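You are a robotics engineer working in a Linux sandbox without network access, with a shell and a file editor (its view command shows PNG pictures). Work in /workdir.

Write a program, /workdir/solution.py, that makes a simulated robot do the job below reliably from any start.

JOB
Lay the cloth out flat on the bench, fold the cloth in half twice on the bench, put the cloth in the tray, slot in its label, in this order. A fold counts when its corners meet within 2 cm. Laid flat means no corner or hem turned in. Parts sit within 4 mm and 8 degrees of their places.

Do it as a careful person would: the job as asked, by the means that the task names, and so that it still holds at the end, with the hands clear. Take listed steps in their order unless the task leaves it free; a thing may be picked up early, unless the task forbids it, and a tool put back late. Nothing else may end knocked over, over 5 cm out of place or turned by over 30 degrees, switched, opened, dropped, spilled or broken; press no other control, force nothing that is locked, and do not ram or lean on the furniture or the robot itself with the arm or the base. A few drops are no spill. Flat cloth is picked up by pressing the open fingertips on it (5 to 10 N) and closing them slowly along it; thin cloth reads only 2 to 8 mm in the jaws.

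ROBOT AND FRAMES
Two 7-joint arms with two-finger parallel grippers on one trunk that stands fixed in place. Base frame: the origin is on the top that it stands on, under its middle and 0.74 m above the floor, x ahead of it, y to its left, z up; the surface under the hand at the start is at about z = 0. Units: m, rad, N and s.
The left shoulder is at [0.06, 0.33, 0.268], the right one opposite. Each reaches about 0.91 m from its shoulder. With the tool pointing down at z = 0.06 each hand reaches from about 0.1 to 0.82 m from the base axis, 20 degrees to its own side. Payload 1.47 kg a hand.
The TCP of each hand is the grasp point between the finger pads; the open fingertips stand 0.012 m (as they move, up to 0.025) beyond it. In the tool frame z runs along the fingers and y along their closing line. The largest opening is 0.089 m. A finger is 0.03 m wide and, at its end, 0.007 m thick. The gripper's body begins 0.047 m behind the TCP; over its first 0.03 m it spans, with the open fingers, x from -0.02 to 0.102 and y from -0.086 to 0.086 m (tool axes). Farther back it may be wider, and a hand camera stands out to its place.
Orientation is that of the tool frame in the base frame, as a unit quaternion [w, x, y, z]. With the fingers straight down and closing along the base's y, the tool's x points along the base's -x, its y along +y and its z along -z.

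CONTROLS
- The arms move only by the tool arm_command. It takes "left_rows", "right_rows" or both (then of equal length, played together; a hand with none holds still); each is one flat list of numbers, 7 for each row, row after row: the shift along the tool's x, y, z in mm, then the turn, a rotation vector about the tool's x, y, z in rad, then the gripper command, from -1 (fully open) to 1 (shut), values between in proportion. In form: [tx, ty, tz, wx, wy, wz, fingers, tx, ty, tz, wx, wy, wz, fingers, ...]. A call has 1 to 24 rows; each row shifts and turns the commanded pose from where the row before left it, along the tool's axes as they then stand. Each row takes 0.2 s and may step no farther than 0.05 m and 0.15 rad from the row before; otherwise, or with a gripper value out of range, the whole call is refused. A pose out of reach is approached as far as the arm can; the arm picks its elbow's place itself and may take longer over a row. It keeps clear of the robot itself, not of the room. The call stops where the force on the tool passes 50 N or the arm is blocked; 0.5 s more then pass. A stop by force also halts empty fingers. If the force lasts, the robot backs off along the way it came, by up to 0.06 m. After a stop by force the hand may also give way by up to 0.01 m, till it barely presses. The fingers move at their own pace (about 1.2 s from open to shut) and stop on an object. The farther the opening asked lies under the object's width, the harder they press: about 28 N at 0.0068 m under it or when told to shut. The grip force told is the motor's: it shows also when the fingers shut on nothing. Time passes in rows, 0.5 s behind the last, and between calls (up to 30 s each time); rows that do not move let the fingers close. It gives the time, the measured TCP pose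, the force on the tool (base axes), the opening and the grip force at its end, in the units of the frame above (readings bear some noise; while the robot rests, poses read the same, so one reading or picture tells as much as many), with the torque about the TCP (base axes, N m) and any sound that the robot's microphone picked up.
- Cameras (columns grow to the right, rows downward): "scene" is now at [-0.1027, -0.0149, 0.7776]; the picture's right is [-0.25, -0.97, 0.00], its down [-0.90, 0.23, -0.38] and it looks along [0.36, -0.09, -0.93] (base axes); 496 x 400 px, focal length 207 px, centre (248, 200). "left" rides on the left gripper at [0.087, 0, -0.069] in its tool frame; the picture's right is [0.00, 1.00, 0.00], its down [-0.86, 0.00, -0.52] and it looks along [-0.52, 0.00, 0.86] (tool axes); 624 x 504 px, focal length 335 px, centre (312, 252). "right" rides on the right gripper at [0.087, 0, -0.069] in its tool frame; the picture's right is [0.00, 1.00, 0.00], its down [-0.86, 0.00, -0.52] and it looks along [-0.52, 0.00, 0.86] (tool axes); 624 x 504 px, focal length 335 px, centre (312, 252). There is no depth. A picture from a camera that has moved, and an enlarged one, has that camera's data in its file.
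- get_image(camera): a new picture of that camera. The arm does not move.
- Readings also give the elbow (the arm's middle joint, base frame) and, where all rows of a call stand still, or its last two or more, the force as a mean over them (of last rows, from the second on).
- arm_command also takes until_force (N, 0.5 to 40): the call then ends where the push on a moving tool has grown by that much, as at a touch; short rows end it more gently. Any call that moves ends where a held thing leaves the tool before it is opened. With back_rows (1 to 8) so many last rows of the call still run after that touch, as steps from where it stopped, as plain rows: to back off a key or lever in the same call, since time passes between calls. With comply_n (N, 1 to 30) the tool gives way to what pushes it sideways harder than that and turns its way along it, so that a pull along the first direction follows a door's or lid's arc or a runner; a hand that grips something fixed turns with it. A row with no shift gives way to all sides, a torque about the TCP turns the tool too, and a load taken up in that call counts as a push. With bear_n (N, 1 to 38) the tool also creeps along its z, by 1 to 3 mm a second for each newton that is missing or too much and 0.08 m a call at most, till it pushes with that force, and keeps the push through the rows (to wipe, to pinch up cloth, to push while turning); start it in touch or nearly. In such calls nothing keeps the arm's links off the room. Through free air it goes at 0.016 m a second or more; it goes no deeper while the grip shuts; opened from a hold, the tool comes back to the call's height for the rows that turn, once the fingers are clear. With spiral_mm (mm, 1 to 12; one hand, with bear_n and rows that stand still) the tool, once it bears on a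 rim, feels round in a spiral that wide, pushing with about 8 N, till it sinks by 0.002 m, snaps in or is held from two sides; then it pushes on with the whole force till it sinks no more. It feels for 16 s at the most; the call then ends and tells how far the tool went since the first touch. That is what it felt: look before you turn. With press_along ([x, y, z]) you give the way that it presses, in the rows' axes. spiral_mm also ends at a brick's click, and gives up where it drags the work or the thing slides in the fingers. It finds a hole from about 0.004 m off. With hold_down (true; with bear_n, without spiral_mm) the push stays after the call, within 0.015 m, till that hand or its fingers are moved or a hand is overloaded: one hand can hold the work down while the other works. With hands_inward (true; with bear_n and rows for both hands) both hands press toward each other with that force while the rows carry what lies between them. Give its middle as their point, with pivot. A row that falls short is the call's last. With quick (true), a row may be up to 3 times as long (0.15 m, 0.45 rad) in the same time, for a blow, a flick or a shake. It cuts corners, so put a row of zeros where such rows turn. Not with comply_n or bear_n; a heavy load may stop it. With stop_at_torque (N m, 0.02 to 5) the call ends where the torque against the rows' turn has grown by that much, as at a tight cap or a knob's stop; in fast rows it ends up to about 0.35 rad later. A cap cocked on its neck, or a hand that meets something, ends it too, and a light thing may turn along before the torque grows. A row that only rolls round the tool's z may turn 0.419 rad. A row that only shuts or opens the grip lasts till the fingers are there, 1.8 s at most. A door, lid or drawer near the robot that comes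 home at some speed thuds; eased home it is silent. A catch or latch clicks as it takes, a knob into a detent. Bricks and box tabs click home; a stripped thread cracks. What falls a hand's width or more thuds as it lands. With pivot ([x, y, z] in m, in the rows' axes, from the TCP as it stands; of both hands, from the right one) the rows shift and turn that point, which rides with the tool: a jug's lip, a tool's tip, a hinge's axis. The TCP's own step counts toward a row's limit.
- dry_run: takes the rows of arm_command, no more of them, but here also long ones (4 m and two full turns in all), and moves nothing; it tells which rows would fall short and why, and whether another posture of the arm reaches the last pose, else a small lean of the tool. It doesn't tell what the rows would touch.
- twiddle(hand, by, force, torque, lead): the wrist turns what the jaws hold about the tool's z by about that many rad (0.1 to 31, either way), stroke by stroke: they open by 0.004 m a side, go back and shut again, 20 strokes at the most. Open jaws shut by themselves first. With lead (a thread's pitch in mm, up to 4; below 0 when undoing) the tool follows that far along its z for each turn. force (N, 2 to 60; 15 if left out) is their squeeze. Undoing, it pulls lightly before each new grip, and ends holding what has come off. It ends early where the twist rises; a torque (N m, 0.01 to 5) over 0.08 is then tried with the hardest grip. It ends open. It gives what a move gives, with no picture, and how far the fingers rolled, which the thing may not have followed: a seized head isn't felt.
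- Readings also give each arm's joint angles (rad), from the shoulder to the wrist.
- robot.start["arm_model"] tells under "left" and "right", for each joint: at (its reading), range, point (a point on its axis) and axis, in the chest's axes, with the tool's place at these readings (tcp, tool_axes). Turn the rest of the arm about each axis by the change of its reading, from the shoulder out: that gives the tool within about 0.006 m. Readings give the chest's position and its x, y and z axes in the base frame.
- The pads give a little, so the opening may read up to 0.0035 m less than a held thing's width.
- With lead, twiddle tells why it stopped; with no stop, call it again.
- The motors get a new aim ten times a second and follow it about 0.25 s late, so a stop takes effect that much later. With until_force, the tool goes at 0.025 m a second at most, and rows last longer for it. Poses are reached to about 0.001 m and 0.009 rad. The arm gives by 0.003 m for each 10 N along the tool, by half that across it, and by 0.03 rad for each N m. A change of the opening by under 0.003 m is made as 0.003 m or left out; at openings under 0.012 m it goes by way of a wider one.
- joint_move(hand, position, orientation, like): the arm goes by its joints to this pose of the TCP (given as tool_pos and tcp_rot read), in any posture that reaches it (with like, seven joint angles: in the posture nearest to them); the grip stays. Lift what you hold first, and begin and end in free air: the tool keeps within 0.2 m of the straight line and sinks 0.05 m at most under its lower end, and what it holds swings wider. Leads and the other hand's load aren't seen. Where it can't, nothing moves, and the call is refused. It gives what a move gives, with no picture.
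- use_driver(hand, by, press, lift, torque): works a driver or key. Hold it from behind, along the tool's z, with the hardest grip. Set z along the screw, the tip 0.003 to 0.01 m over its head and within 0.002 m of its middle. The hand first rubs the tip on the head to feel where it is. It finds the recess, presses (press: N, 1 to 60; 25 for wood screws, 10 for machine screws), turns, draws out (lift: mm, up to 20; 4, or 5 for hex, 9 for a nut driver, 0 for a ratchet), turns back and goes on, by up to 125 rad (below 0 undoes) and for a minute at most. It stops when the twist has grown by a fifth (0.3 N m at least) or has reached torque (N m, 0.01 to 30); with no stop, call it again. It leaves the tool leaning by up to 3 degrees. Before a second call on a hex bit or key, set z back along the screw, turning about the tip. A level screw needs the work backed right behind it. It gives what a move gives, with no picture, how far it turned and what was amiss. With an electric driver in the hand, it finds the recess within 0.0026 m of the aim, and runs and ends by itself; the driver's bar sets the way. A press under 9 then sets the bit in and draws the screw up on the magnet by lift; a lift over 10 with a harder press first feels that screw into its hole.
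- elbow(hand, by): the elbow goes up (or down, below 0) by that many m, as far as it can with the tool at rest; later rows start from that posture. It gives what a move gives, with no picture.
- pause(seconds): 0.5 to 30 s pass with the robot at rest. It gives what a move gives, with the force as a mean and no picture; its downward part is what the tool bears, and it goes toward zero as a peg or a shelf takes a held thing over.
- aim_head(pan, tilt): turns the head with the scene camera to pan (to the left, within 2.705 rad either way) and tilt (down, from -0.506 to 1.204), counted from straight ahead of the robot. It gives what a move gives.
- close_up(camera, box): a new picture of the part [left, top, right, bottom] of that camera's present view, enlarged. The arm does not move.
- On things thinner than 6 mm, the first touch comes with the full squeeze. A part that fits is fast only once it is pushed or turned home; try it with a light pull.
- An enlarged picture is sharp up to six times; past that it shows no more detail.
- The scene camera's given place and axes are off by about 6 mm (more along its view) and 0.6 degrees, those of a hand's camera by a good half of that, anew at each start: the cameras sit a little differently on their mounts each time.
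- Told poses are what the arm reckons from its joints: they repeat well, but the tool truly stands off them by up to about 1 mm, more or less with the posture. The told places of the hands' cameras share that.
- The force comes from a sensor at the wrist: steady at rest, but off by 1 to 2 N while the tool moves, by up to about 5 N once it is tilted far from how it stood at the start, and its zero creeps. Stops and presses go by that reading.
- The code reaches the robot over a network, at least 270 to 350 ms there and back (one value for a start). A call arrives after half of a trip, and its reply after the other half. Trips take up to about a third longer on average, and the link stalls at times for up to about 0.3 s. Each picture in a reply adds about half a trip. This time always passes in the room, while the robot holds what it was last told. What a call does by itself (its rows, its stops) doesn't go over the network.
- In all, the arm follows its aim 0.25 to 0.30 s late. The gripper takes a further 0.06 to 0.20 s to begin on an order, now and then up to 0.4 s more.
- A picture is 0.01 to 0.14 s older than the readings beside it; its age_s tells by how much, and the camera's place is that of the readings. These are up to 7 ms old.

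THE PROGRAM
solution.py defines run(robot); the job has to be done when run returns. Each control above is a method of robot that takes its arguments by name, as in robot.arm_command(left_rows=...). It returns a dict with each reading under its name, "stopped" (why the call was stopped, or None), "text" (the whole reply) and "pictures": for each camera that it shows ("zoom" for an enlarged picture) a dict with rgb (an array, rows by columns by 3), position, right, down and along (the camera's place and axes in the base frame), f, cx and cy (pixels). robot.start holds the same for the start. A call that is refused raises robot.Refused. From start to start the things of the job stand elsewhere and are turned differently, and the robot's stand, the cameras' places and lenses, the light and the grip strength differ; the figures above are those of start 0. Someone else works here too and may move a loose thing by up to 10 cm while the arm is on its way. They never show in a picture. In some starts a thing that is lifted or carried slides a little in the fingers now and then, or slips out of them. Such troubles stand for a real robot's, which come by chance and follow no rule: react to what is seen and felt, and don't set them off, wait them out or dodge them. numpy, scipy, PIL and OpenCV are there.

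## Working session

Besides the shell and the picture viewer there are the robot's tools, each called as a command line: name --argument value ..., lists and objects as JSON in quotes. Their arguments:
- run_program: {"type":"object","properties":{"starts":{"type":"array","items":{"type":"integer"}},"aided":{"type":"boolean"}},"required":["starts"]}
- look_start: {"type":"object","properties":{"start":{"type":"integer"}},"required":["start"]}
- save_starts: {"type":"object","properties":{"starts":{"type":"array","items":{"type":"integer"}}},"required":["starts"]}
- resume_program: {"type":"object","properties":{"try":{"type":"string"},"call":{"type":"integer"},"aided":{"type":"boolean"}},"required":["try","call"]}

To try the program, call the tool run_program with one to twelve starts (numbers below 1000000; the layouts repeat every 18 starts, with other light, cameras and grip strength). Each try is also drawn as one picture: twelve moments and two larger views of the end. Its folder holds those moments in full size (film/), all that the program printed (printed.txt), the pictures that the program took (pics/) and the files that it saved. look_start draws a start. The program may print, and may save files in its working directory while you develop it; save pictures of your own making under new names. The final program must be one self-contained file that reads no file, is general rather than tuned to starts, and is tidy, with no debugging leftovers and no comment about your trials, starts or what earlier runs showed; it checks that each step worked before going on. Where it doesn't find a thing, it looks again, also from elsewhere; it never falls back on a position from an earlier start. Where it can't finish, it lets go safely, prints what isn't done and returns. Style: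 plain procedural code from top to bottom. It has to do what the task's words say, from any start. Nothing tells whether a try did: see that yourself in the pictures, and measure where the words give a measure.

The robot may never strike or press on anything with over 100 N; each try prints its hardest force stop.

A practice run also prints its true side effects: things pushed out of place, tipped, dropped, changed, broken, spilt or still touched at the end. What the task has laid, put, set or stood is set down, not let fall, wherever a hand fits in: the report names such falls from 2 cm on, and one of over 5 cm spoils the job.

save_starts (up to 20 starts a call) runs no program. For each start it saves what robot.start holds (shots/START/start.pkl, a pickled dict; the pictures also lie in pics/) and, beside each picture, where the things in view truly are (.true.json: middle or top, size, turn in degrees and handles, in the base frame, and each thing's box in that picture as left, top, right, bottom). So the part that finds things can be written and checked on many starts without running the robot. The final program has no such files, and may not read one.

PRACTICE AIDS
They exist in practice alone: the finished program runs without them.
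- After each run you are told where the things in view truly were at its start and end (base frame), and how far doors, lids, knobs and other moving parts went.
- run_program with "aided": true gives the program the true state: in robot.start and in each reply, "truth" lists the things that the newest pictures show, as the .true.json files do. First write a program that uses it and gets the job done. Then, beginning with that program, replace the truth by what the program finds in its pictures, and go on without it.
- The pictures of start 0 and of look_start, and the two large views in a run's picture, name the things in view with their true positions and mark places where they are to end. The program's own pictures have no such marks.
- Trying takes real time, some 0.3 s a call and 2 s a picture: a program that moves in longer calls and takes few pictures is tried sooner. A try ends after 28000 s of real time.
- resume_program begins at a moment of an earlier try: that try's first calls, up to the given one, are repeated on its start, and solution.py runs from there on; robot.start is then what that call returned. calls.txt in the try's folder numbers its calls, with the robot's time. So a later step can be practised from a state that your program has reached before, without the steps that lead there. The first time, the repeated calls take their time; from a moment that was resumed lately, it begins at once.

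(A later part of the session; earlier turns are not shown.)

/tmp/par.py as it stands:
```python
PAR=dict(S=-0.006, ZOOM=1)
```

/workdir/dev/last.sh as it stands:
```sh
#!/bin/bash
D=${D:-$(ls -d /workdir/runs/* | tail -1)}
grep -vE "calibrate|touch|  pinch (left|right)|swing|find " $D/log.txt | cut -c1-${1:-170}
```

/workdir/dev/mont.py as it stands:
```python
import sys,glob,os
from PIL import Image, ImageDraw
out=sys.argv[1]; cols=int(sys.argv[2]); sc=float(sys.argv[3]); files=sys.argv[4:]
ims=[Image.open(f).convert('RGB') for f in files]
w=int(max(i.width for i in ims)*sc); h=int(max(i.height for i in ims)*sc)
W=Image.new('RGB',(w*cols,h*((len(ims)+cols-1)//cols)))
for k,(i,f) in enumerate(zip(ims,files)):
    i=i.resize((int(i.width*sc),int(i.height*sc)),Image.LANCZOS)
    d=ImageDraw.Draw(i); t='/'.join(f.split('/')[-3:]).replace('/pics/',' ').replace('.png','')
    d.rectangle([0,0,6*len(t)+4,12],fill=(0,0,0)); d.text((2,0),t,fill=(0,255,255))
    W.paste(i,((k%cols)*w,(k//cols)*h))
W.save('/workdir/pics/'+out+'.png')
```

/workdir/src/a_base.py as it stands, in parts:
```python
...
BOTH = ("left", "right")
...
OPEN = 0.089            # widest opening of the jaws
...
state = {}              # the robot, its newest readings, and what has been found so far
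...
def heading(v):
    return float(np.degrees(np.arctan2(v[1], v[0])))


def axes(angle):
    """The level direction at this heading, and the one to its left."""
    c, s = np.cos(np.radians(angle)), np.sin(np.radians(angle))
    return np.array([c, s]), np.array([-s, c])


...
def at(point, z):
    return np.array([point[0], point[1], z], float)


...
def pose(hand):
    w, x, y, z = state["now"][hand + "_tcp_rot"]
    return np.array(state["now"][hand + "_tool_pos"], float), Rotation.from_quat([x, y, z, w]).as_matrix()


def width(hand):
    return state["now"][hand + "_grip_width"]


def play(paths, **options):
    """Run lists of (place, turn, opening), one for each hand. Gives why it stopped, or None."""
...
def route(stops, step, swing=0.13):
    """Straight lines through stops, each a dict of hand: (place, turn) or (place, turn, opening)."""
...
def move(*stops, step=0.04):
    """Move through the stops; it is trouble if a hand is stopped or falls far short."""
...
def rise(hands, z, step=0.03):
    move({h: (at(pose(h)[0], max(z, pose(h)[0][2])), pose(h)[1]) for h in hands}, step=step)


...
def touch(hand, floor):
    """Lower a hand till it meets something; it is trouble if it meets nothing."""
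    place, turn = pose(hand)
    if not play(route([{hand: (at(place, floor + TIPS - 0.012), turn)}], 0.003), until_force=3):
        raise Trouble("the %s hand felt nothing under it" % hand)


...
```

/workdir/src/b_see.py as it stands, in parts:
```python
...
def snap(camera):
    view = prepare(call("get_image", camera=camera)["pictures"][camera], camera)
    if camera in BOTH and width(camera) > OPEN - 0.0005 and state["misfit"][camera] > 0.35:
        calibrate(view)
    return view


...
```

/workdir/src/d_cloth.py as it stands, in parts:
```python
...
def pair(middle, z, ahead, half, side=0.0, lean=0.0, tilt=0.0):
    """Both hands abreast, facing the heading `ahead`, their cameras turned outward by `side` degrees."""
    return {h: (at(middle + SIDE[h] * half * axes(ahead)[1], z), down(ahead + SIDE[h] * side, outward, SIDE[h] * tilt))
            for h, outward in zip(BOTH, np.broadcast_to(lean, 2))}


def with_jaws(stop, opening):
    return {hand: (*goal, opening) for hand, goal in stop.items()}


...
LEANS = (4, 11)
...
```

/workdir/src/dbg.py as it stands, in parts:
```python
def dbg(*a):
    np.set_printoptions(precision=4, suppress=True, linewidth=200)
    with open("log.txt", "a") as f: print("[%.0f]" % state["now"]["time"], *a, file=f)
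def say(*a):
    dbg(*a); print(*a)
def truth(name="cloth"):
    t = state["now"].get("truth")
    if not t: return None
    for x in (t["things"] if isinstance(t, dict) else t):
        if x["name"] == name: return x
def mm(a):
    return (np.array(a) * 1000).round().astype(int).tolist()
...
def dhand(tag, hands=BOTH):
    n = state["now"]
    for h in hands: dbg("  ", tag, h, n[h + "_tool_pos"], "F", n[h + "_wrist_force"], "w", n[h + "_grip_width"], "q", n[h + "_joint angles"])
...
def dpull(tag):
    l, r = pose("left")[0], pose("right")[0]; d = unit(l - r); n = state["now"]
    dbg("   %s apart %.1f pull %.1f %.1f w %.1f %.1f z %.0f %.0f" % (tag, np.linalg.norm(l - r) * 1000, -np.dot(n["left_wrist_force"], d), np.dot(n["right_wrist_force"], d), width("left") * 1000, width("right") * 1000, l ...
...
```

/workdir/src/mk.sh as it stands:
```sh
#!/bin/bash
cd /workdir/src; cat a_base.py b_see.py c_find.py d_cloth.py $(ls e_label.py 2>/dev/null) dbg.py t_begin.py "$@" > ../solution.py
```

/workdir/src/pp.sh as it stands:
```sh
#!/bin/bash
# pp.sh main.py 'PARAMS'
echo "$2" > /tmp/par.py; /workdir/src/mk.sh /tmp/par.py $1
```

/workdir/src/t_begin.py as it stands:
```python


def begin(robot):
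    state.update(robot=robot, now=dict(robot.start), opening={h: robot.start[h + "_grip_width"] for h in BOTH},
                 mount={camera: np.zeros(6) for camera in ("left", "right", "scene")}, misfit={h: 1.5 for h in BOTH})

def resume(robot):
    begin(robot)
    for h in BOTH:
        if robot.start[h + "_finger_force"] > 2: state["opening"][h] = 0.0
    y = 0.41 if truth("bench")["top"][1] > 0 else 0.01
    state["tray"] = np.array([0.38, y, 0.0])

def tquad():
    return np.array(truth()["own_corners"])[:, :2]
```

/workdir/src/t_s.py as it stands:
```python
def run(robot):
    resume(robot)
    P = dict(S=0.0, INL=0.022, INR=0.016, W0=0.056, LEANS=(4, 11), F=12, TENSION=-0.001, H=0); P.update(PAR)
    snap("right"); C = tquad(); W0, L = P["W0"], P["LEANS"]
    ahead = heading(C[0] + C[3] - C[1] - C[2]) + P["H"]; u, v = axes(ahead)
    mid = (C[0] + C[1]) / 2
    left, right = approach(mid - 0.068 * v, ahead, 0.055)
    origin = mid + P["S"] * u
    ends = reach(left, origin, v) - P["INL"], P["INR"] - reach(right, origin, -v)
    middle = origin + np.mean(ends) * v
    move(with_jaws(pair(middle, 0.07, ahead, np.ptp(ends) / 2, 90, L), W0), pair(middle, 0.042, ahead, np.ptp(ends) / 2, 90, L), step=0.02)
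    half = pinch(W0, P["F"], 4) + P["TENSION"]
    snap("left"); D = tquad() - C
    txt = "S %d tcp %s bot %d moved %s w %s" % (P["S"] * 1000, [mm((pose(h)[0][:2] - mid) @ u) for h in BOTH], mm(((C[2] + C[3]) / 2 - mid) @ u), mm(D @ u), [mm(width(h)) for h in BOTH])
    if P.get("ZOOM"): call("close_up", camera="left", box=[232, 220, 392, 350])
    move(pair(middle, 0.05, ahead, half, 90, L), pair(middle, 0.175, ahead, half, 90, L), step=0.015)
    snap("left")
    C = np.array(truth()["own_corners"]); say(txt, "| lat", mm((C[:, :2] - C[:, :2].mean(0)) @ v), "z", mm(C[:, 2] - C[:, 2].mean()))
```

```bash
cd /workdir; src/pp.sh t_s.py 'PAR=dict(S=-0.003, ZOOM=1)'
```

```text
(no output)
```

resume_program --try "056_start22" --call 51 --aided true

```text
start 22: the program ran to its end; ended at 140 s after 17 calls; force stops 0; side effects: cover cotton is still touched; picture: runs/083_start22/film.png
truly, at the start (base frame, m): cloth middle [0.213, -0.71, 0.006], its own corners [[0.334, -0.832, 0.003], [0.365, -0.625, 0.005], [0.075, -0.61, 0.001], [0.068, -0.747, 0.001]], 59% lying open; bench top [0.225, -0.22, 0.0], turned 90.0 degrees; tray top [0.38, 0.01, 0.014], turned 90.0 degrees; label card middle [0.55, -0.03, 0.035], turned 90.0 degrees; tray middle [0.38, 0.01, 0.037], turned 90.0 degrees; fabric project board middle [0.42, 0.01, 0.012], turned 90.0 degrees
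truly, at the end (base frame, m): cloth middle [0.407, -0.253, 0.087], its own corners [[0.406, -0.176, 0.021], [0.405, -0.201, 0.019], [0.404, -0.188, 0.013], [0.406, -0.181, 0.019]], 8% lying open; bench top [0.225, -0.22, 0.0], turned 90.0 degrees; tray top [0.38, 0.01, 0.014], turned 90.0 degrees; label card middle [0.55, -0.03, 0.035], turned 90.0 degrees; tray middle [0.38, 0.01, 0.037], turned 90.0 degrees; fabric project board middle [0.42, 0.01, 0.012], turned 90.0 degrees
S -3 tcp [1, -1] bot -4 moved [-26, 28, 27, -20] w [3, 3] | lat [12, -15, -2, 6] z [3, 1, -5, 2]
```

```bash
cd /workdir; src/pp.sh t_s.py 'PAR=dict(S=-0.006, ZOOM=1)'
```

```text
(no output)
```

resume_program --try "056_start22" --call 51 --aided true

```text
start 22: the program ran to its end; ended at 133 s after 15 calls; force stops 0; side effects: cover cotton is still touched; picture: runs/084_start22/film.png
truly, at the start (base frame, m): cloth middle [0.213, -0.71, 0.006], its own corners [[0.334, -0.832, 0.003], [0.365, -0.625, 0.005], [0.075, -0.61, 0.001], [0.068, -0.747, 0.001]], 59% lying open; bench top [0.225, -0.22, 0.0], turned 90.0 degrees; tray top [0.38, 0.01, 0.014], turned 90.0 degrees; label card middle [0.55, -0.03, 0.035], turned 90.0 degrees; tray middle [0.38, 0.01, 0.037], turned 90.0 degrees; fabric project board middle [0.42, 0.01, 0.012], turned 90.0 degrees
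truly, at the end (base frame, m): cloth middle [0.4, -0.265, 0.086], its own corners [[0.406, -0.202, 0.006], [0.374, -0.208, 0.02], [0.362, -0.242, 0.001], [0.4, -0.224, 0.001]], 13% lying open; bench top [0.225, -0.22, 0.0], turned 90.0 degrees; tray top [0.38, 0.01, 0.014], turned 90.0 degrees; label card middle [0.55, -0.03, 0.035], turned 90.0 degrees; tray middle [0.38, 0.01, 0.037], turned 90.0 degrees; fabric project board middle [0.42, 0.01, 0.012], turned 90.0 degrees
S -6 tcp [-2, -2] bot -4 moved [-23, 27, 26, -19] w [9, 2] | lat [18, 11, -24, -5] z [-1, 13, -6, -6]
```

```bash
cd /workdir; python3 dev/mont.py m 3 0.8 $(ls runs/08[0-4]*/pics/*zoom*.png) $(ls runs/080*/pics/*left.png | head -1)
```

```text
(no output)
```

View /workdir/pics/m.png

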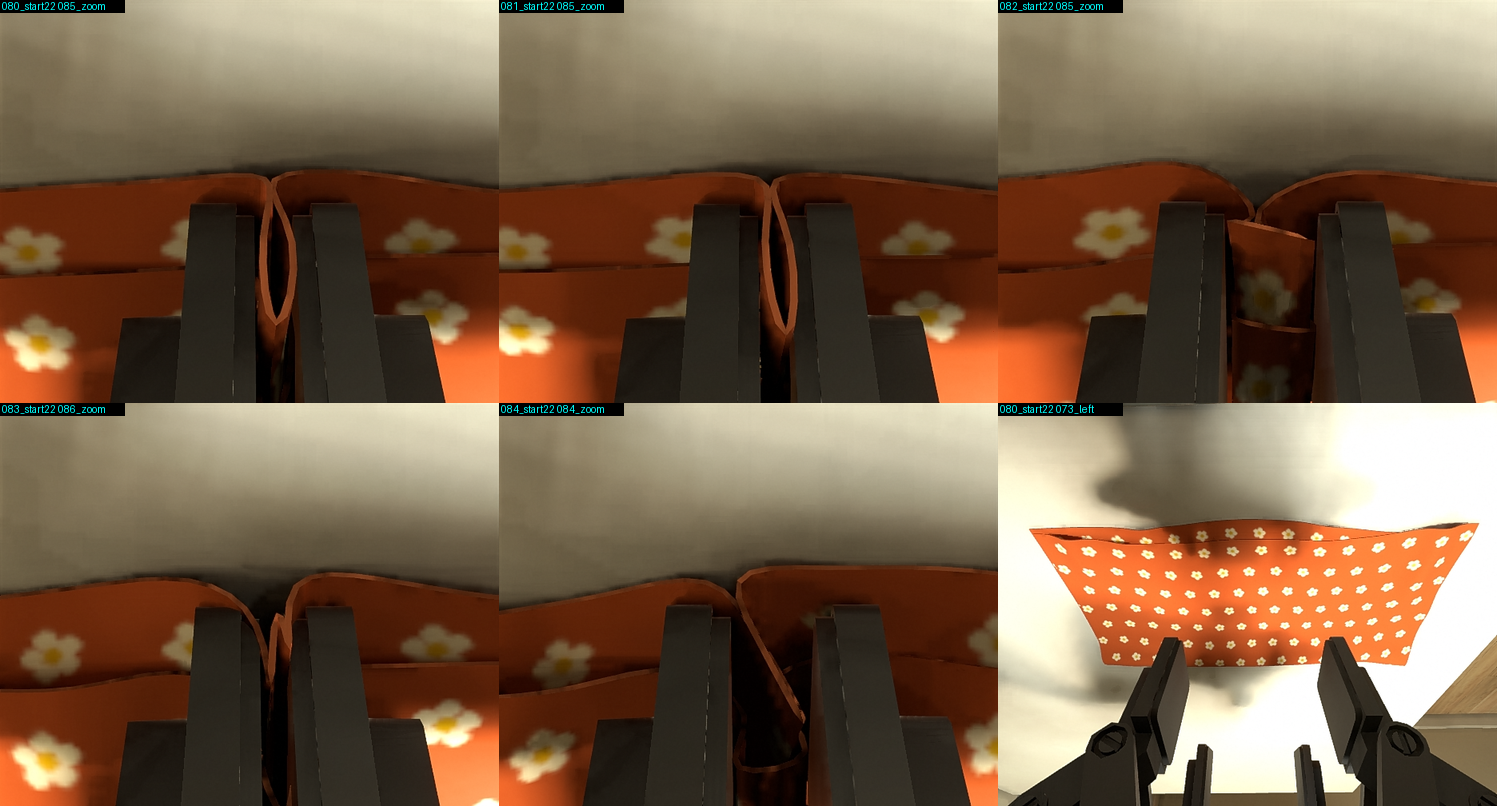

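```bash
cd /workdir; cat runs/083_start22/calls.txt | tail -22 | cut -c1-200; grep uneven runs/08[0-4]*/log.txt
```

```text
47 93.9 s arm_command
48 99.4 s arm_command
49 100.9 s arm_command
50 104.4 s arm_command
51 104.7 s get_image
52 105.2 s get_image
53 108.8 s arm_command
54 112.2 s arm_command
55 112.5 s get_image
56 113.0 s get_image
57 115.1 s arm_command
58 117.7 s arm_command
59 120.0 s arm_command
60 121.5 s arm_command
61 123.1 s arm_command
62 124.6 s arm_command
63 126.1 s arm_command
64 135.0 s arm_command
65 135.3 s get_image
66 135.8 s close_up
67 139.0 s arm_command
68 139.3 s get_image
runs/080_start22/log.txt:[122] uneven [ 0.39 -0.66]
runs/080_start22/log.txt:[123] uneven [ 0.18 -0.5 ]
runs/080_start22/log.txt:[125] uneven [ 0.33 -0.34]
runs/081_start22/log.txt:[122] uneven [ 0.48 -0.64]
runs/081_start22/log.txt:[123] uneven [ 0.43 -0.54]
runs/081_start22/log.txt:[125] uneven [ 0.16 -0.16]
runs/082_start22/log.txt:[122] uneven [ 0.42 -0.1 ]
runs/082_start22/log.txt:[123] uneven [ 0.39 -0.14]
runs/082_start22/log.txt:[125] uneven [ 0.22 -0.14]
runs/083_start22/log.txt:[122] uneven [ 0.51 -0.83]
runs/083_start22/log.txt:[123] uneven [ 0.54 -0.78]
runs/083_start22/log.txt:[125] uneven [ 0.36 -0.1 ]
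runs/083_start22/log.txt:[126] uneven [ 0.19 -0.43]
runs/084_start22/log.txt:[121] uneven [ 0.24 -0.91]
runs/084_start22/log.txt:[123] uneven [ 0.27 -0.21]
```

```bash
cd /workdir; cat >> src/dbg.py <<'E'
_call = call
def call(control, **args):
    reply = _call(control, **args)
    if state.get("trace") is not None and control == "arm_command":
        o, u, v = state["trace"]; out = []
        for h in BOTH:
            p, r = pose(h); n = state["now"]
            out.append("%s u %.1f v %.1f z %.1f roll %.0f yaw %.0f Fu %.1f Fv %.1f Fz %.1f w %.1f" % (h[0], (p[:2] - o) @ u * 1000, (p[:2] - o) @ v * 1000, p[2] * 1000, r[:2, 2] @ u * 1000, r[:2, 0] @ u * 1000,
                       np.dot(n[h + "_wrist_force"][:2], u), np.dot(n[h + "_wrist_force"][:2], v), n[h + "_wrist_force"][2], width(h) * 1000))
        dbg(" | ".join(out))
    return reply
E
sed -i 's/^    origin = mid + P\["S"\] \* u/    origin = mid + P["S"] * u; state["trace"] = (origin, u, v)/' src/t_s.py; src/pp.sh t_s.py 'PAR=dict(S=0.0)'
```

```text
(no output)
```

resume_program --try "056_start22" --call 51 --aided true

```text
start 22: the program ran to its end; ended at 138 s after 15 calls; force stops 0; side effects: cover cotton is still touched; picture: runs/085_start22/film.png
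truly, at the start (base frame, m): cloth middle [0.213, -0.71, 0.006], its own corners [[0.334, -0.832, 0.003], [0.365, -0.625, 0.005], [0.075, -0.61, 0.001], [0.068, -0.747, 0.001]], 59% lying open; bench top [0.225, -0.22, 0.0], turned 90.0 degrees; tray top [0.38, 0.01, 0.014], turned 90.0 degrees; label card middle [0.55, -0.03, 0.035], turned 90.0 degrees; tray middle [0.38, 0.01, 0.037], turned 90.0 degrees; fabric project board middle [0.42, 0.01, 0.012], turned 90.0 degrees
truly, at the end (base frame, m): cloth middle [0.409, -0.254, 0.091], its own corners [[0.409, -0.193, 0.019], [0.406, -0.19, 0.02], [0.406, -0.183, 0.013], [0.409, -0.196, 0.019]], 8% lying open; bench top [0.225, -0.22, 0.0], turned 90.0 degrees; tray top [0.38, 0.01, 0.014], turned 90.0 degrees; label card middle [0.55, -0.03, 0.035], turned 90.0 degrees; tray middle [0.38, 0.01, 0.037], turned 90.0 degrees; fabric project board middle [0.42, 0.01, 0.012], turned 90.0 degrees
S 0 tcp [2, 4] bot -4 moved [-26, 27, 24, -22] w [3, 4] | lat [-1, -1, 7, -5] z [2, 3, -6, 2]
```

```bash
cd /workdir; dev/last.sh 220
```

```text
[115] l u 0.5 v -12.6 z 42.4 roll 2 yaw 0 Fu 0.1 Fv 0.0 Fz 0.5 w 56.0 | r u 0.3 v -125.7 z 42.4 roll -5 yaw -3 Fu 0.2 Fv 0.6 Fz -0.2 w 55.7
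[118] l u 0.8 v -12.5 z 24.8 roll 2 yaw -1 Fu 0.4 Fv -0.1 Fz 1.5 w 56.0 | r u 0.2 v -125.7 z 42.6 roll -5 yaw -3 Fu 0.3 Fv 0.5 Fz -0.1 w 55.7
[120] l u 0.6 v -12.5 z 24.9 roll 2 yaw 0 Fu 0.3 Fv -0.2 Fz 0.7 w 56.0 | r u 0.3 v -125.1 z 26.0 roll -3 yaw -3 Fu 0.3 Fv 0.3 Fz 1.2 w 55.7
[122] l u 2.0 v -15.0 z 24.4 roll 4 yaw 0 Fu -1.4 Fv 2.0 Fz 12.2 w 57.1 | r u 2.2 v -124.9 z 25.1 roll -3 yaw -7 Fu -2.0 Fv -0.1 Fz 13.9 w 56.8
[122] uneven [ 0.24 -0.68]
[123] l u 1.9 v -15.0 z 24.5 roll 5 yaw 0 Fu -1.0 Fv 1.4 Fz 10.9 w 56.8 | r u 2.2 v -124.8 z 25.2 roll -3 yaw -7 Fu -1.5 Fv -1.0 Fz 11.9 w 56.8
[123] uneven [ 0.18 -0.56]
[125] l u 1.9 v -15.0 z 24.4 roll 5 yaw -3 Fu -1.1 Fv 2.0 Fz 12.2 w 57.1 | r u 2.7 v -124.7 z 25.1 roll -9 yaw -4 Fu -0.3 Fv -0.3 Fz 12.2 w 56.8
[125] uneven [ 0.33 -0.14]
[134] l u 1.8 v -16.2 z 27.4 roll 8 yaw -3 Fu -0.9 Fv 0.8 Fz 11.8 w 3.1 | r u 4.3 v -125.3 z 28.4 roll -3 yaw -5 Fu 1.3 Fv 0.5 Fz 11.8 w 3.6
[138] l u -0.5 v -13.3 z 166.4 roll -6 yaw -2 Fu 0.2 Fv 0.0 Fz -0.5 w 3.1 | r u -2.3 v -122.5 z 168.4 roll -14 yaw -1 Fu -0.0 Fv 0.4 Fz -0.6 w 3.1
[138] short left [ 0.4121 -0.1954  0.175 ] [-0.0004  0.0021 -0.0086]
[138] S 0 tcp [2, 4] bot -4 moved [-26, 27, 24, -22] w [3, 4] | lat [-1, -1, 7, -5] z [2, 3, -6, 2]
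```

```bash
cd /workdir; tail -3 runs/085_start22/calls.txt; cat > src/t_l.py <<'E'

def local(tag, u):
    snap("left"); C = np.array(truth()["own_corners"]); D = np.linalg.norm(C[:, None] - C[None], axis=2); R = C - C.mean(0)
    say("%-8s" % tag, "along", mm(R[:, :2] @ u), "lat", mm(R[:, :2] @ [-u[1], u[0]]), "z", mm(R[:, 2]), "max %.0f top %.0f" % (D.max() * 1000, truth()["top_z"] * 1000))

def run(robot):
    resume(robot)
    P = dict(TOP=(0.30, -0.37), H=25, TILT=40, LEANS=(4, 11), END=0.22, Z=0.042); P.update(PAR)
    L, H, T = P["LEANS"], P["H"], P["TILT"]; top = np.array(P["TOP"]); u, v = axes(H)
    half = np.linalg.norm((pose("left")[0] - pose("right")[0])[:2]) / 2
    middle = (pose("left")[0] + pose("right")[0])[:2] / 2; ahead = heading(pose("left")[0] - pose("right")[0]) - 90
    local("hang", axes(ahead)[0])
    move(pair(middle, 0.19, ahead, half, 90, L), pair(top, 0.19, H, half, 90, L, T), step=0.015)
    local("rolled", u); dpull("rolled")
    move(*[pair(top + forth * u, z, H, half, 90, L, T) for forth, z in ((0.02, 0.155), (0.07, 0.13), (0.13, 0.08), (0.175, P["Z"]), (P["END"], P["Z"]))], step=0.012)
    local("laid", u); dpull("laid")
    play({h: [(*pose(h), 0.016)] * 3 for h in BOTH})
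    move({h: (pose(h)[0] + at(u * 0.03, 0.015), pose(h)[1]) for h in BOTH}, {h: (pose(h)[0] + at(u * 0.03, 0.07), pose(h)[1]) for h in BOTH}, step=0.012)
    local("fold 2", u)
E
src/pp.sh t_l.py 'PAR=dict()'
```

```text
64 134.2 s get_image
65 137.5 s arm_command
66 137.8 s get_image
```

resume_program --try "085_start22" --call 66 --aided true

```text
start 22: the program crashed; ended at 153 s after 8 calls; force stops 0; side effects: cover cotton is still touched; picture: runs/086_start22/film.png
truly, at the start (base frame, m): cloth middle [0.213, -0.71, 0.006], its own corners [[0.334, -0.832, 0.003], [0.365, -0.625, 0.005], [0.075, -0.61, 0.001], [0.068, -0.747, 0.001]], 59% lying open; bench top [0.225, -0.22, 0.0], turned 90.0 degrees; tray top [0.38, 0.01, 0.014], turned 90.0 degrees; label card middle [0.55, -0.03, 0.035], turned 90.0 degrees; tray middle [0.38, 0.01, 0.037], turned 90.0 degrees; fabric project board middle [0.42, 0.01, 0.012], turned 90.0 degrees
truly, at the end (base frame, m): cloth middle [0.442, -0.317, 0.008], its own corners [[0.354, -0.296, 0.001], [0.345, -0.297, 0.003], [0.337, -0.295, 0.001], [0.352, -0.306, 0.001]], 26% lying open; bench top [0.225, -0.22, 0.0], turned 90.0 degrees; tray top [0.38, 0.01, 0.014], turned 90.0 degrees; label card middle [0.55, -0.03, 0.035], turned 90.0 degrees; fabric project board middle [0.42, 0.01, 0.012], turned 90.0 degrees; tray middle [0.38, 0.01, 0.037], turned 90.0 degrees
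hang     along [3, -3, -3, 3] lat [-1, -1, 7, -5] z [1, 2, -5, 1] max 15 top 168
rolled   along [3, -3, -4, 4] lat [-1, 1, 8, -7] z [-2, 5, -3, -2] max 16 top 189
laid     along [7, -1, -8, 1] lat [-1, 2, 7, -9] z [0, 2, 0, 0] max 19 top 41
Traceback (most recent call last):
  File "solution.py", line 659, in run
    move({h: (pose(h)[0] + at(u * 0.03, 0.015), pose(h)[1]) for h in BOTH}, {h: (pose(h)[0] + at(u * 0.03, 0.07), pose(h)[1]) for h in BOTH}, step=0.012)
    ~~~~^^^^^^^^^^^^^^^^^^^^^^^^^^^^^^^^^^^^^^^^^^^^^^^^^^^^^^^^^^^^^^^^^^^^^^^^^^^^^^^^^^^^^^^^^^^^^^^^^^^^^^^^^^^^^^^^^^^^^^^^^^^^^^^^^^^^^^^^^^^^^^^^^
  File "solution.py", line 122, in move
    raise Trouble("the %s hand did not get there (%s)" % (hand, stopped or "out of reach"))
<run_path>.Trouble: the left hand did not get there (out of reach)
```

```bash
cd /workdir; cat > src/t_l.py <<'E'

def local(tag, u):
    snap("left"); C = np.array(truth()["own_corners"]); D = np.linalg.norm(C[:, None] - C[None], axis=2); R = C - C.mean(0)
    say("%-8s" % tag, "along", mm(R[:, :2] @ u), "lat", mm(R[:, :2] @ [-u[1], u[0]]), "z", mm(R[:, 2]), "max %.0f top %.0f" % (D.max() * 1000, truth()["top_z"] * 1000))

def run(robot):
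    resume(robot)
    P = dict(TOP=(0.32, -0.36), H=35, TILT=20, LEANS=(4, 11), END=0.18, Z=0.036, BACK=0.0, F=4); P.update(PAR)
    L, H, T = P["LEANS"], P["H"], P["TILT"]; top = np.array(P["TOP"]); u, v = axes(H)
    half = np.linalg.norm((pose("left")[0] - pose("right")[0])[:2]) / 2
    middle = (pose("left")[0] + pose("right")[0])[:2] / 2; ahead = heading(pose("left")[0] - pose("right")[0]) - 90
    move(pair(middle, 0.19, ahead, half, 90, L), pair(top, 0.19, H, half, 90, L, T), step=0.015)
    local("rolled", u); dpull("rolled")
    move(*[pair(top + forth * u, z, H, half, 90, L, T) for forth, z in ((0.02, 0.155), (0.07, 0.13), (0.13, 0.08), (0.165, P["Z"]), (P["END"], P["Z"]))], step=0.012)
    local("laid", u); dpull("laid")
    play({h: [(*pose(h), 0.016)] * 3 for h in BOTH})
    move({h: (pose(h)[0] + at(u * 0.02, 0.015), pose(h)[1]) for h in BOTH}, {h: (pose(h)[0] + at(u * 0.02, 0.06), pose(h)[1]) for h in BOTH}, step=0.012)
    local("fold 2", u); snap("right")
    end = top + (P["END"] - P["BACK"]) * u
    move(with_jaws(pair(end, 0.08, H, half, 90, L), 0.0), pair(end, 0.05, H, half, 90, L), step=0.02)
    local("above", u)
    for h in BOTH: touch(h, 0.0)
    local("pressed", u); snap("right")
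    play(route([{h: pose(h) for h in BOTH}] * 3 + [{h: (pose(h)[0] + at(0.05 * u, 0), pose(h)[1]) for h in BOTH}], 0.01), bear_n=P["F"])
    local("dragged", u)
    rise(BOTH, 0.10)
    local("free", u); snap("right")
E
src/pp.sh t_l.py 'PAR=dict()'
```

```text
(no output)
```

resume_program --try "085_start22" --call 66 --aided true

```text
start 22: the program ran to its end; ended at 168 s after 19 calls; force stops 0; side effects: none; picture: runs/087_start22/film.png
truly, at the start (base frame, m): cloth middle [0.213, -0.71, 0.006], its own corners [[0.334, -0.832, 0.003], [0.365, -0.625, 0.005], [0.075, -0.61, 0.001], [0.068, -0.747, 0.001]], 59% lying open; bench top [0.225, -0.22, 0.0], turned 90.0 degrees; tray top [0.38, 0.01, 0.014], turned 90.0 degrees; label card middle [0.55, -0.03, 0.035], turned 90.0 degrees; tray middle [0.38, 0.01, 0.037], turned 90.0 degrees; fabric project board middle [0.42, 0.01, 0.012], turned 90.0 degrees
truly, at the end (base frame, m): cloth middle [0.471, -0.265, 0.003], its own corners [[0.383, -0.256, 0.001], [0.368, -0.256, 0.002], [0.361, -0.255, 0.001], [0.38, -0.266, 0.001]], 28% lying open; bench top [0.225, -0.22, 0.0], turned 90.0 degrees; tray top [0.38, 0.01, 0.014], turned 90.0 degrees; label card middle [0.55, -0.03, 0.035], turned 90.0 degrees; fabric project board middle [0.42, 0.01, 0.012], turned 90.0 degrees; tray middle [0.38, 0.01, 0.037], turned 90.0 degrees
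rolled   along [1, -1, -1, 1] lat [-1, 1, 6, -5] z [0, 4, -5, 1] max 13 top 189
laid     along [9, -2, -8, 1] lat [-5, 5, 10, -10] z [0, 1, 0, 0] max 22 top 34
fold 2   along [9, -3, -8, 1] lat [-4, 5, 10, -10] z [0, 1, 0, 0] max 22 top 27
above    along [9, -3, -8, 1] lat [-4, 5, 10, -10] z [0, 1, 0, 0] max 22 top 25
pressed  along [9, -3, -8, 1] lat [-4, 5, 10, -10] z [0, 1, 0, 0] max 22 top 17
dragged  along [9, -3, -7, 1] lat [-4, 5, 9, -10] z [0, 1, 0, 0] max 21 top 17
free     along [9, -3, -8, 1] lat [-4, 5, 10, -10] z [0, 1, 0, 0] max 22 top 19
```

```bash
cd /workdir; python3 dev/mont.py m 4 0.62 $(ls $(ls -d runs/* | tail -1)/pics/*.png | tail -n 10)
```

```text
(no output)
```

View /workdir/pics/m.png

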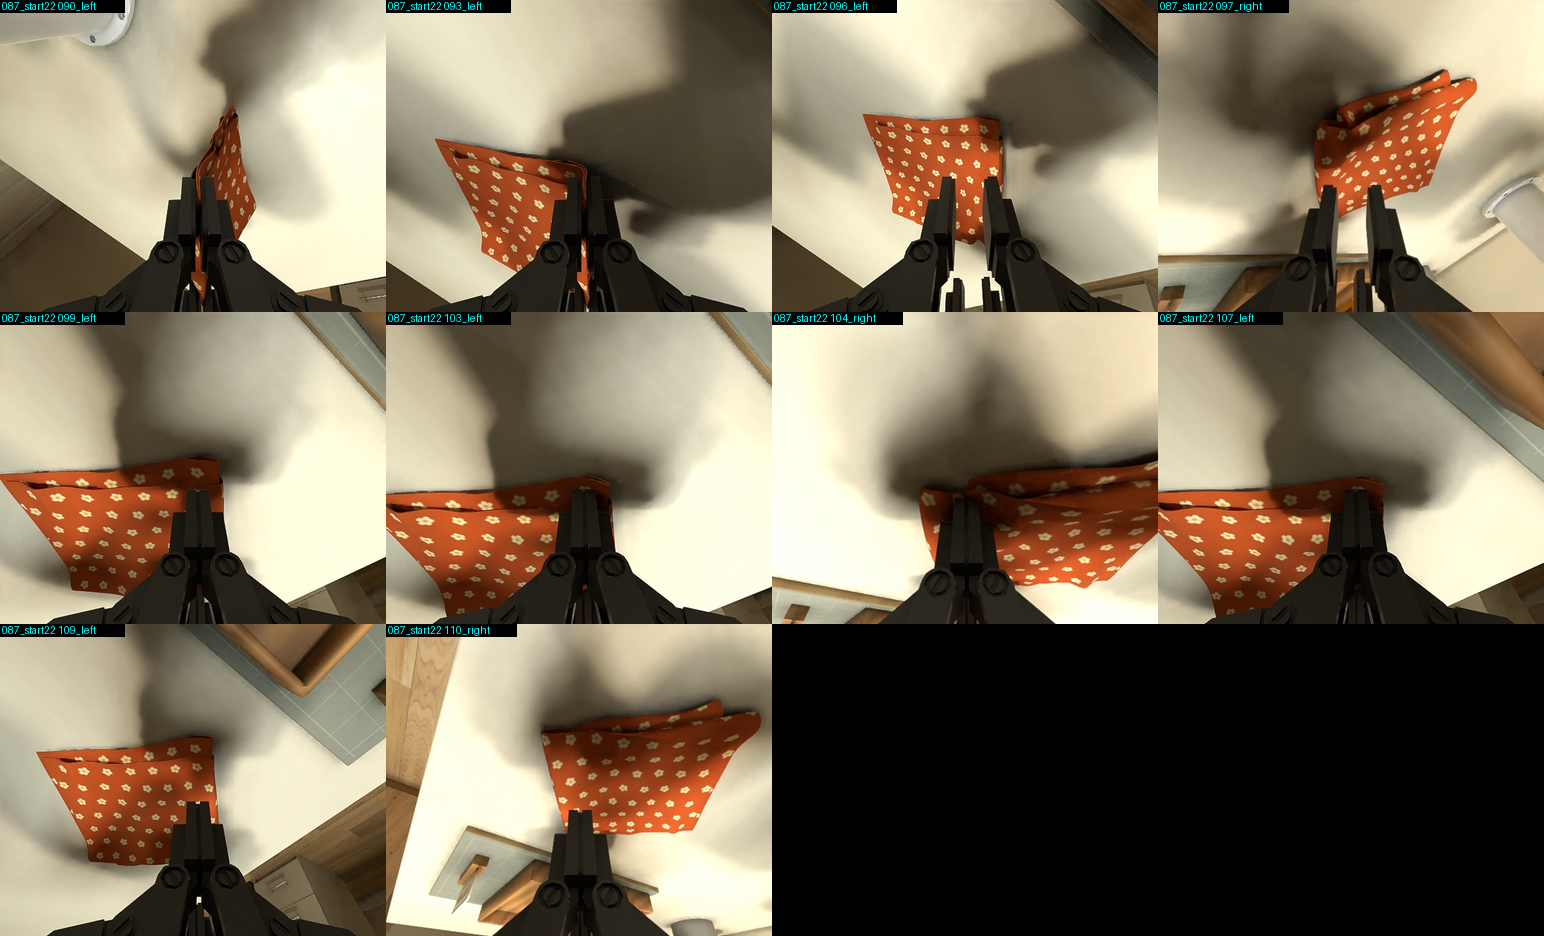

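```bash
cd /workdir; cat > src/t_l.py <<'E'

def local(tag, u):
    snap("left"); C = np.array(truth()["own_corners"]); D = np.linalg.norm(C[:, None] - C[None], axis=2); R = C - C.mean(0)
    say("%-8s" % tag, "along", mm(R[:, :2] @ u), "lat", mm(R[:, :2] @ [-u[1], u[0]]), "z", mm(R[:, 2]), "max %.0f top %.0f" % (D.max() * 1000, truth()["top_z"] * 1000))

def run(robot):
    resume(robot)
    P = dict(TOP=(0.46, -0.43), H=-85, TILT=70, LEANS=(4, 11), Z=0.04, LAST=35); P.update(PAR)
    L, H, T = P["LEANS"], P["H"], -P["TILT"]; top = np.array(P["TOP"]); u, v = axes(H)
    half = np.linalg.norm((pose("left")[0] - pose("right")[0])[:2]) / 2
    middle = (pose("left")[0] + pose("right")[0])[:2] / 2; ahead = heading(pose("left")[0] - pose("right")[0]) - 90
    move(pair(middle, 0.19, ahead, half, 90, L), pair([0.44, -0.28], 0.19, -45, half, 90, L, T / 4), pair([0.46, -0.33], 0.18, H, half, 90, L, T / 2), pair(top, 0.16, H, half, 90, L, T), step=0.015)
    local("rolled", u); dpull("rolled"); dhand("rolled")
    move(*[pair(top - forth * u, z, H, half, 90, L, tilt) for forth, z, tilt in ((0.02, 0.13, T), (0.07, 0.105, T), (0.11, 0.085, T))], step=0.012)
    local("landed", u); dpull("landed")
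    move(*[pair(top - forth * u, z, H, half, 90, L, tilt) for forth, z, tilt in ((0.15, 0.06, -50), (0.18, P["Z"], -P["LAST"]))], step=0.012)
    local("laid", u); dpull("laid")
    play({h: [(*pose(h), 0.016)] * 3 for h in BOTH})
    move({h: (pose(h)[0] + at(-u * 0.025, 0.02), pose(h)[1]) for h in BOTH}, {h: (pose(h)[0] + at(-u * 0.025, 0.06), pose(h)[1]) for h in BOTH}, step=0.012)
    local("fold 2", u); snap("right")
E
src/pp.sh t_l.py 'PAR=dict()'
```

```text
(no output)
```

resume_program --try "085_start22" --call 66 --aided true

```text
start 22: the program crashed; ended at 143 s after 1 calls; force stops 0; side effects: cover cotton is still touched; picture: runs/088_start22/film.png
truly, at the start (base frame, m): cloth middle [0.213, -0.71, 0.006], its own corners [[0.334, -0.832, 0.003], [0.365, -0.625, 0.005], [0.075, -0.61, 0.001], [0.068, -0.747, 0.001]], 59% lying open; bench top [0.225, -0.22, 0.0], turned 90.0 degrees; tray top [0.38, 0.01, 0.014], turned 90.0 degrees; label card middle [0.55, -0.03, 0.035], turned 90.0 degrees; tray middle [0.38, 0.01, 0.037], turned 90.0 degrees; fabric project board middle [0.42, 0.01, 0.012], turned 90.0 degrees
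truly, at the end (base frame, m): cloth middle [0.457, -0.391, 0.106], its own corners [[0.522, -0.408, 0.042], [0.521, -0.401, 0.033], [0.529, -0.402, 0.029], [0.518, -0.407, 0.04]], 9% lying open; bench top [0.225, -0.22, 0.0], turned 90.0 degrees; tray top [0.38, 0.01, 0.014], turned 90.0 degrees; label card middle [0.55, -0.03, 0.035], turned 90.0 degrees; tray middle [0.38, 0.01, 0.037], turned 90.0 degrees; fabric project board middle [0.42, 0.01, 0.012], turned 90.0 degrees
Traceback (most recent call last):
  File "solution.py", line 653, in run
    move(pair(middle, 0.19, ahead, half, 90, L), pair([0.44, -0.28], 0.19, -45, half, 90, L, T / 4), pair([0.46, -0.33], 0.18, H, half, 90, L, T / 2), pair(top, 0.16, H, half, 90, L, T), step=0.015)
    ~~~~^^^^^^^^^^^^^^^^^^^^^^^^^^^^^^^^^^^^^^^^^^^^^^^^^^^^^^^^^^^^^^^^^^^^^^^^^^^^^^^^^^^^^^^^^^^^^^^^^^^^^^^^^^^^^^^^^^^^^^^^^^^^^^^^^^^^^^^^^^^^^^^^^^^^^^^^^^^^^^^^^^^^^^^^^^^^^^^^^^^^^^^^^^^^^^
  File "solution.py", line 122, in move
    raise Trouble("the %s hand did not get there (%s)" % (hand, stopped or "out of reach"))
<run_path>.Trouble: the left hand did not get there (out of reach)
```

```bash
cd /workdir; D=$(ls -d runs/* | tail -1); python3 dev/mont.py m 4 0.62 $(ls $D/pics/*.png | tail -n 5) $(ls $D/film/*.png | tail -n 3); dev/last.sh 200 | grep -E "apart|short|STOP| q "
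```

```text
[143] short left [ 0.5142 -0.4253  0.16  ] [-0.      0.0568  0.0119]
```

View /workdir/pics/m.png

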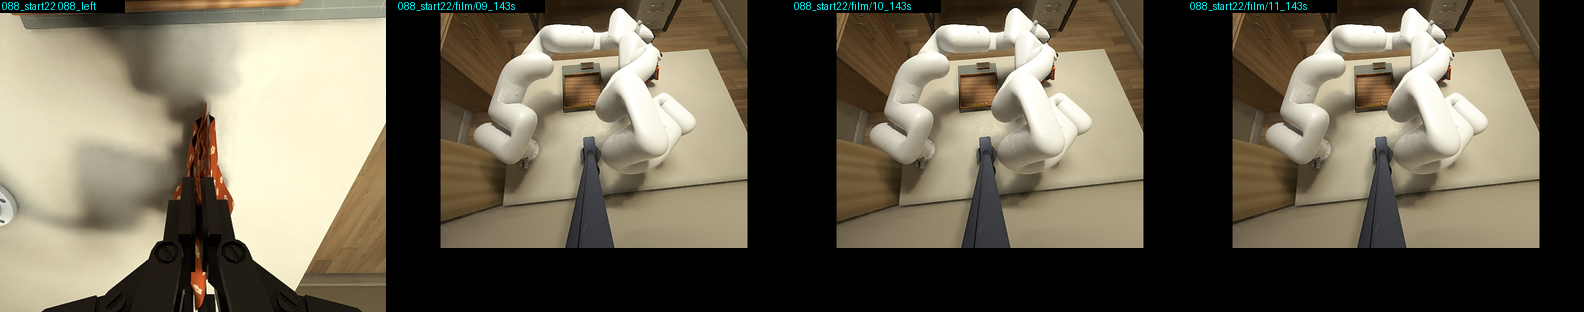

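```bash
cd /workdir; cat >> src/dbg.py <<'E'
def dry(*stops):
    rows = {}
    for hand in stops[0]:
        place, turn = pose(hand); rows[hand + "_rows"] = []
        for stop in stops:
            p, r = stop[hand][:2]
            rows[hand + "_rows"] += [*(turn.T @ (p - place) * 1000), *Rotation.from_matrix(turn.T @ r).as_rotvec(), float(np.clip(1 - 2 * state["opening"][hand] / OPEN, -1, 1))]
            place, turn = p, r
    return state["robot"].dry_run(**{k: [float(x) for x in r] for k, r in rows.items()})["text"]
E
cat > src/t_d.py <<'E'

def run(robot):
    resume(robot)
    half = np.linalg.norm((pose("left")[0] - pose("right")[0])[:2]) / 2
    middle = (pose("left")[0] + pose("right")[0])[:2] / 2; ahead = heading(pose("left")[0] - pose("right")[0]) - 90
    for H, top, T, L in ((-85, (0.46, -0.43), -70, (4, 11)), (-85, (0.46, -0.43), -70, (12, 20)), (-60, (0.50, -0.40), -70, (8, 14)), (60, (0.33, -0.42), 70, (8, 14)), (80, (0.40, -0.42), 70, (8, 14)), (-20, (0.57, -0.30), -60, (8, 14))):
        st = [pair(middle + (np.array(top) - middle) * s * s, 0.19 - 0.04 * s, ahead + (H - ahead) * s, half, 90, L, T * s) for s in (0.2, 0.4, 0.6, 0.7, 0.8, 0.9, 1)]
        print(H, top, T, L, dry(*st)[:420])
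E
src/mk.sh t_d.py
```

```text
(no output)
```

resume_program --try "085_start22" --call 66 --aided true

```text
start 22: the program ran to its end; ended at 140 s after 6 calls; force stops 0; side effects: cover cotton is still touched; picture: runs/089_start22/film.png
truly, at the start (base frame, m): cloth middle [0.213, -0.71, 0.006], its own corners [[0.334, -0.832, 0.003], [0.365, -0.625, 0.005], [0.075, -0.61, 0.001], [0.068, -0.747, 0.001]], 59% lying open; bench top [0.225, -0.22, 0.0], turned 90.0 degrees; tray top [0.38, 0.01, 0.014], turned 90.0 degrees; label card middle [0.55, -0.03, 0.035], turned 90.0 degrees; tray middle [0.38, 0.01, 0.037], turned 90.0 degrees; fabric project board middle [0.42, 0.01, 0.012], turned 90.0 degrees
truly, at the end (base frame, m): cloth middle [0.41, -0.254, 0.091], its own corners [[0.415, -0.192, 0.019], [0.411, -0.19, 0.02], [0.411, -0.183, 0.013], [0.415, -0.196, 0.019]], 8% lying open; bench top [0.225, -0.22, 0.0], turned 90.0 degrees; tray top [0.38, 0.01, 0.014], turned 90.0 degrees; label card middle [0.55, -0.03, 0.035], turned 90.0 degrees; tray middle [0.38, 0.01, 0.037], turned 90.0 degrees; fabric project board middle [0.42, 0.01, 0.012], turned 90.0 degrees
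-85 (0.46, -0.43) -70 (4, 11) right hand would fall short: row 3, 4, 5, 6, 7 (row 3: the arm would meet the robot's body; short by 0.004 m and 0.052 rad; no clear posture reaches the last pose from here; it does with the tool turned by [0.506, 0.052, 0.105] rad about the base axes)
-85 (0.46, -0.43) -70 (12, 20) right hand would fall short: row 3, 4, 5, 6, 7 (row 3: joint 4, 7 at its end (1 is at the shoulder); short by 0.009 m and 0.14 rad; no clear posture reaches the last pose from here; it does with the tool turned by [-0.07, -0.105, 0.227] rad about the base axes)
-60 (0.5, -0.4) -70 (8, 14) right hand would fall short: row 4, 5, 6, 7 (row 4: the arm would meet the robot's body; short by 0.014 m and 0.14 rad; another posture of the arm reaches the last pose)
60 (0.33, -0.42) 70 (8, 14) every row is in reach
80 (0.4, -0.42) 70 (8, 14) every row is in reach
-20 (0.57, -0.3) -60 (8, 14) every row is in reach
```

```bash
cd /workdir; cat > src/t_l.py <<'E'

def local(tag, u):
    snap("left"); C = np.array(truth()["own_corners"]); D = np.linalg.norm(C[:, None] - C[None], axis=2); R = C - C.mean(0)
    say("%-8s" % tag, "along", mm(R[:, :2] @ u), "lat", mm(R[:, :2] @ [-u[1], u[0]]), "z", mm(R[:, 2]), "max %.0f top %.0f" % (D.max() * 1000, truth()["top_z"] * 1000))

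def run(robot):
    resume(robot)
    P = dict(TOP=(0.39, -0.44), H=80, TILT=70, LEANS=(8, 14), Z=0.04, LAST=35); P.update(PAR)
    L, H, T = P["LEANS"], P["H"], P["TILT"]; top = np.array(P["TOP"]); u, v = axes(H)
    half = np.linalg.norm((pose("left")[0] - pose("right")[0])[:2]) / 2
    middle = (pose("left")[0] + pose("right")[0])[:2] / 2; ahead = heading(pose("left")[0] - pose("right")[0]) - 90
    move(*[pair(middle + (top - middle) * s * s, 0.19 - 0.03 * s, ahead + (H - ahead) * s, half, 90, L, T * s) for s in (0.1, 0.4, 0.7, 1)], step=0.015)
    local("rolled", u); dpull("rolled"); dhand("rolled")
    move(*[pair(top + forth * u, z, H, half, 90, L, tilt) for forth, z, tilt in ((0.02, 0.13, T), (0.07, 0.105, T), (0.11, 0.085, T))], step=0.012)
    local("landed", u); dpull("landed")
    move(*[pair(top + forth * u, z, H, half, 90, L, tilt) for forth, z, tilt in ((0.15, 0.06, 50), (0.18, P["Z"], P["LAST"]))], step=0.012)
    local("laid", u); dpull("laid")
    play({h: [(*pose(h), 0.016)] * 3 for h in BOTH})
    move({h: (pose(h)[0] + at(u * 0.025, 0.02), pose(h)[1]) for h in BOTH}, {h: (pose(h)[0] + at(u * 0.025, 0.06), pose(h)[1]) for h in BOTH}, step=0.012)
    local("fold 2", u); snap("right")
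E
src/pp.sh t_l.py 'PAR=dict()'
```

```text
(no output)
```

resume_program --try "085_start22" --call 66 --aided true

```text
start 22: the program ran to its end; ended at 156 s after 10 calls; force stops 0; side effects: none; picture: runs/090_start22/film.png
truly, at the start (base frame, m): cloth middle [0.213, -0.71, 0.006], its own corners [[0.334, -0.832, 0.003], [0.365, -0.625, 0.005], [0.075, -0.61, 0.001], [0.068, -0.747, 0.001]], 59% lying open; bench top [0.225, -0.22, 0.0], turned 90.0 degrees; tray top [0.38, 0.01, 0.014], turned 90.0 degrees; label card middle [0.55, -0.03, 0.035], turned 90.0 degrees; tray middle [0.38, 0.01, 0.037], turned 90.0 degrees; fabric project board middle [0.42, 0.01, 0.012], turned 90.0 degrees
truly, at the end (base frame, m): cloth middle [0.416, -0.324, 0.004], its own corners [[0.334, -0.379, 0.001], [0.338, -0.381, 0.004], [0.332, -0.386, 0.003], [0.342, -0.383, 0.002]], 27% lying open; bench top [0.225, -0.22, 0.0], turned 90.0 degrees; tray top [0.38, 0.01, 0.014], turned 90.0 degrees; tray middle [0.38, 0.01, 0.037], turned 90.0 degrees; fabric project board middle [0.42, 0.01, 0.012], turned 90.0 degrees
rolled   along [4, -4, -4, 4] lat [5, -3, 1, -3] z [-2, 9, -5, -2] max 15 top 164
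landed   along [2, 1, -4, 0] lat [3, -2, 3, -4] z [-1, 2, 0, 0] max 8 top 88
laid     along [4, 1, -5, 0] lat [3, -1, 3, -5] z [-2, 2, 0, 0] max 10 top 40
fold 2   along [3, 1, -4, 0] lat [3, -1, 4, -6] z [-2, 2, 0, 0] max 10 top 24
```

```bash
cd /workdir; D=$(ls -d runs/* | tail -1); python3 dev/mont.py m 4 0.62 $(ls $D/pics/*.png | tail -n 5) $(ls $D/film/*.png | tail -n 3); dev/last.sh 200 | grep -E "apart|short|STOP| q "
```

```text
[143]    rolled apart 108.7 pull 0.4 1.4 w 3.1 3.1 z 160 160
[143]    rolled left [0.336, -0.4308, 0.1598] F [0.4, 0.0, 0.2] w 0.0031 q [0.902, 0.939, 0.414, 1.253, 1.696, 0.365, 2.33]
[143]    rolled right [0.4431, -0.4496, 0.1602] F [-1.4, 0.3, -0.2] w 0.0031 q [0.077, 0.326, 0.169, 2.171, -1.011, 1.616, 0.78]
[147]    landed apart 109.1 pull 0.7 1.4 w 3.1 3.1 z 85 84
[150]    laid apart 109.6 pull -0.4 0.1 w 3.1 3.1 z 41 41
```

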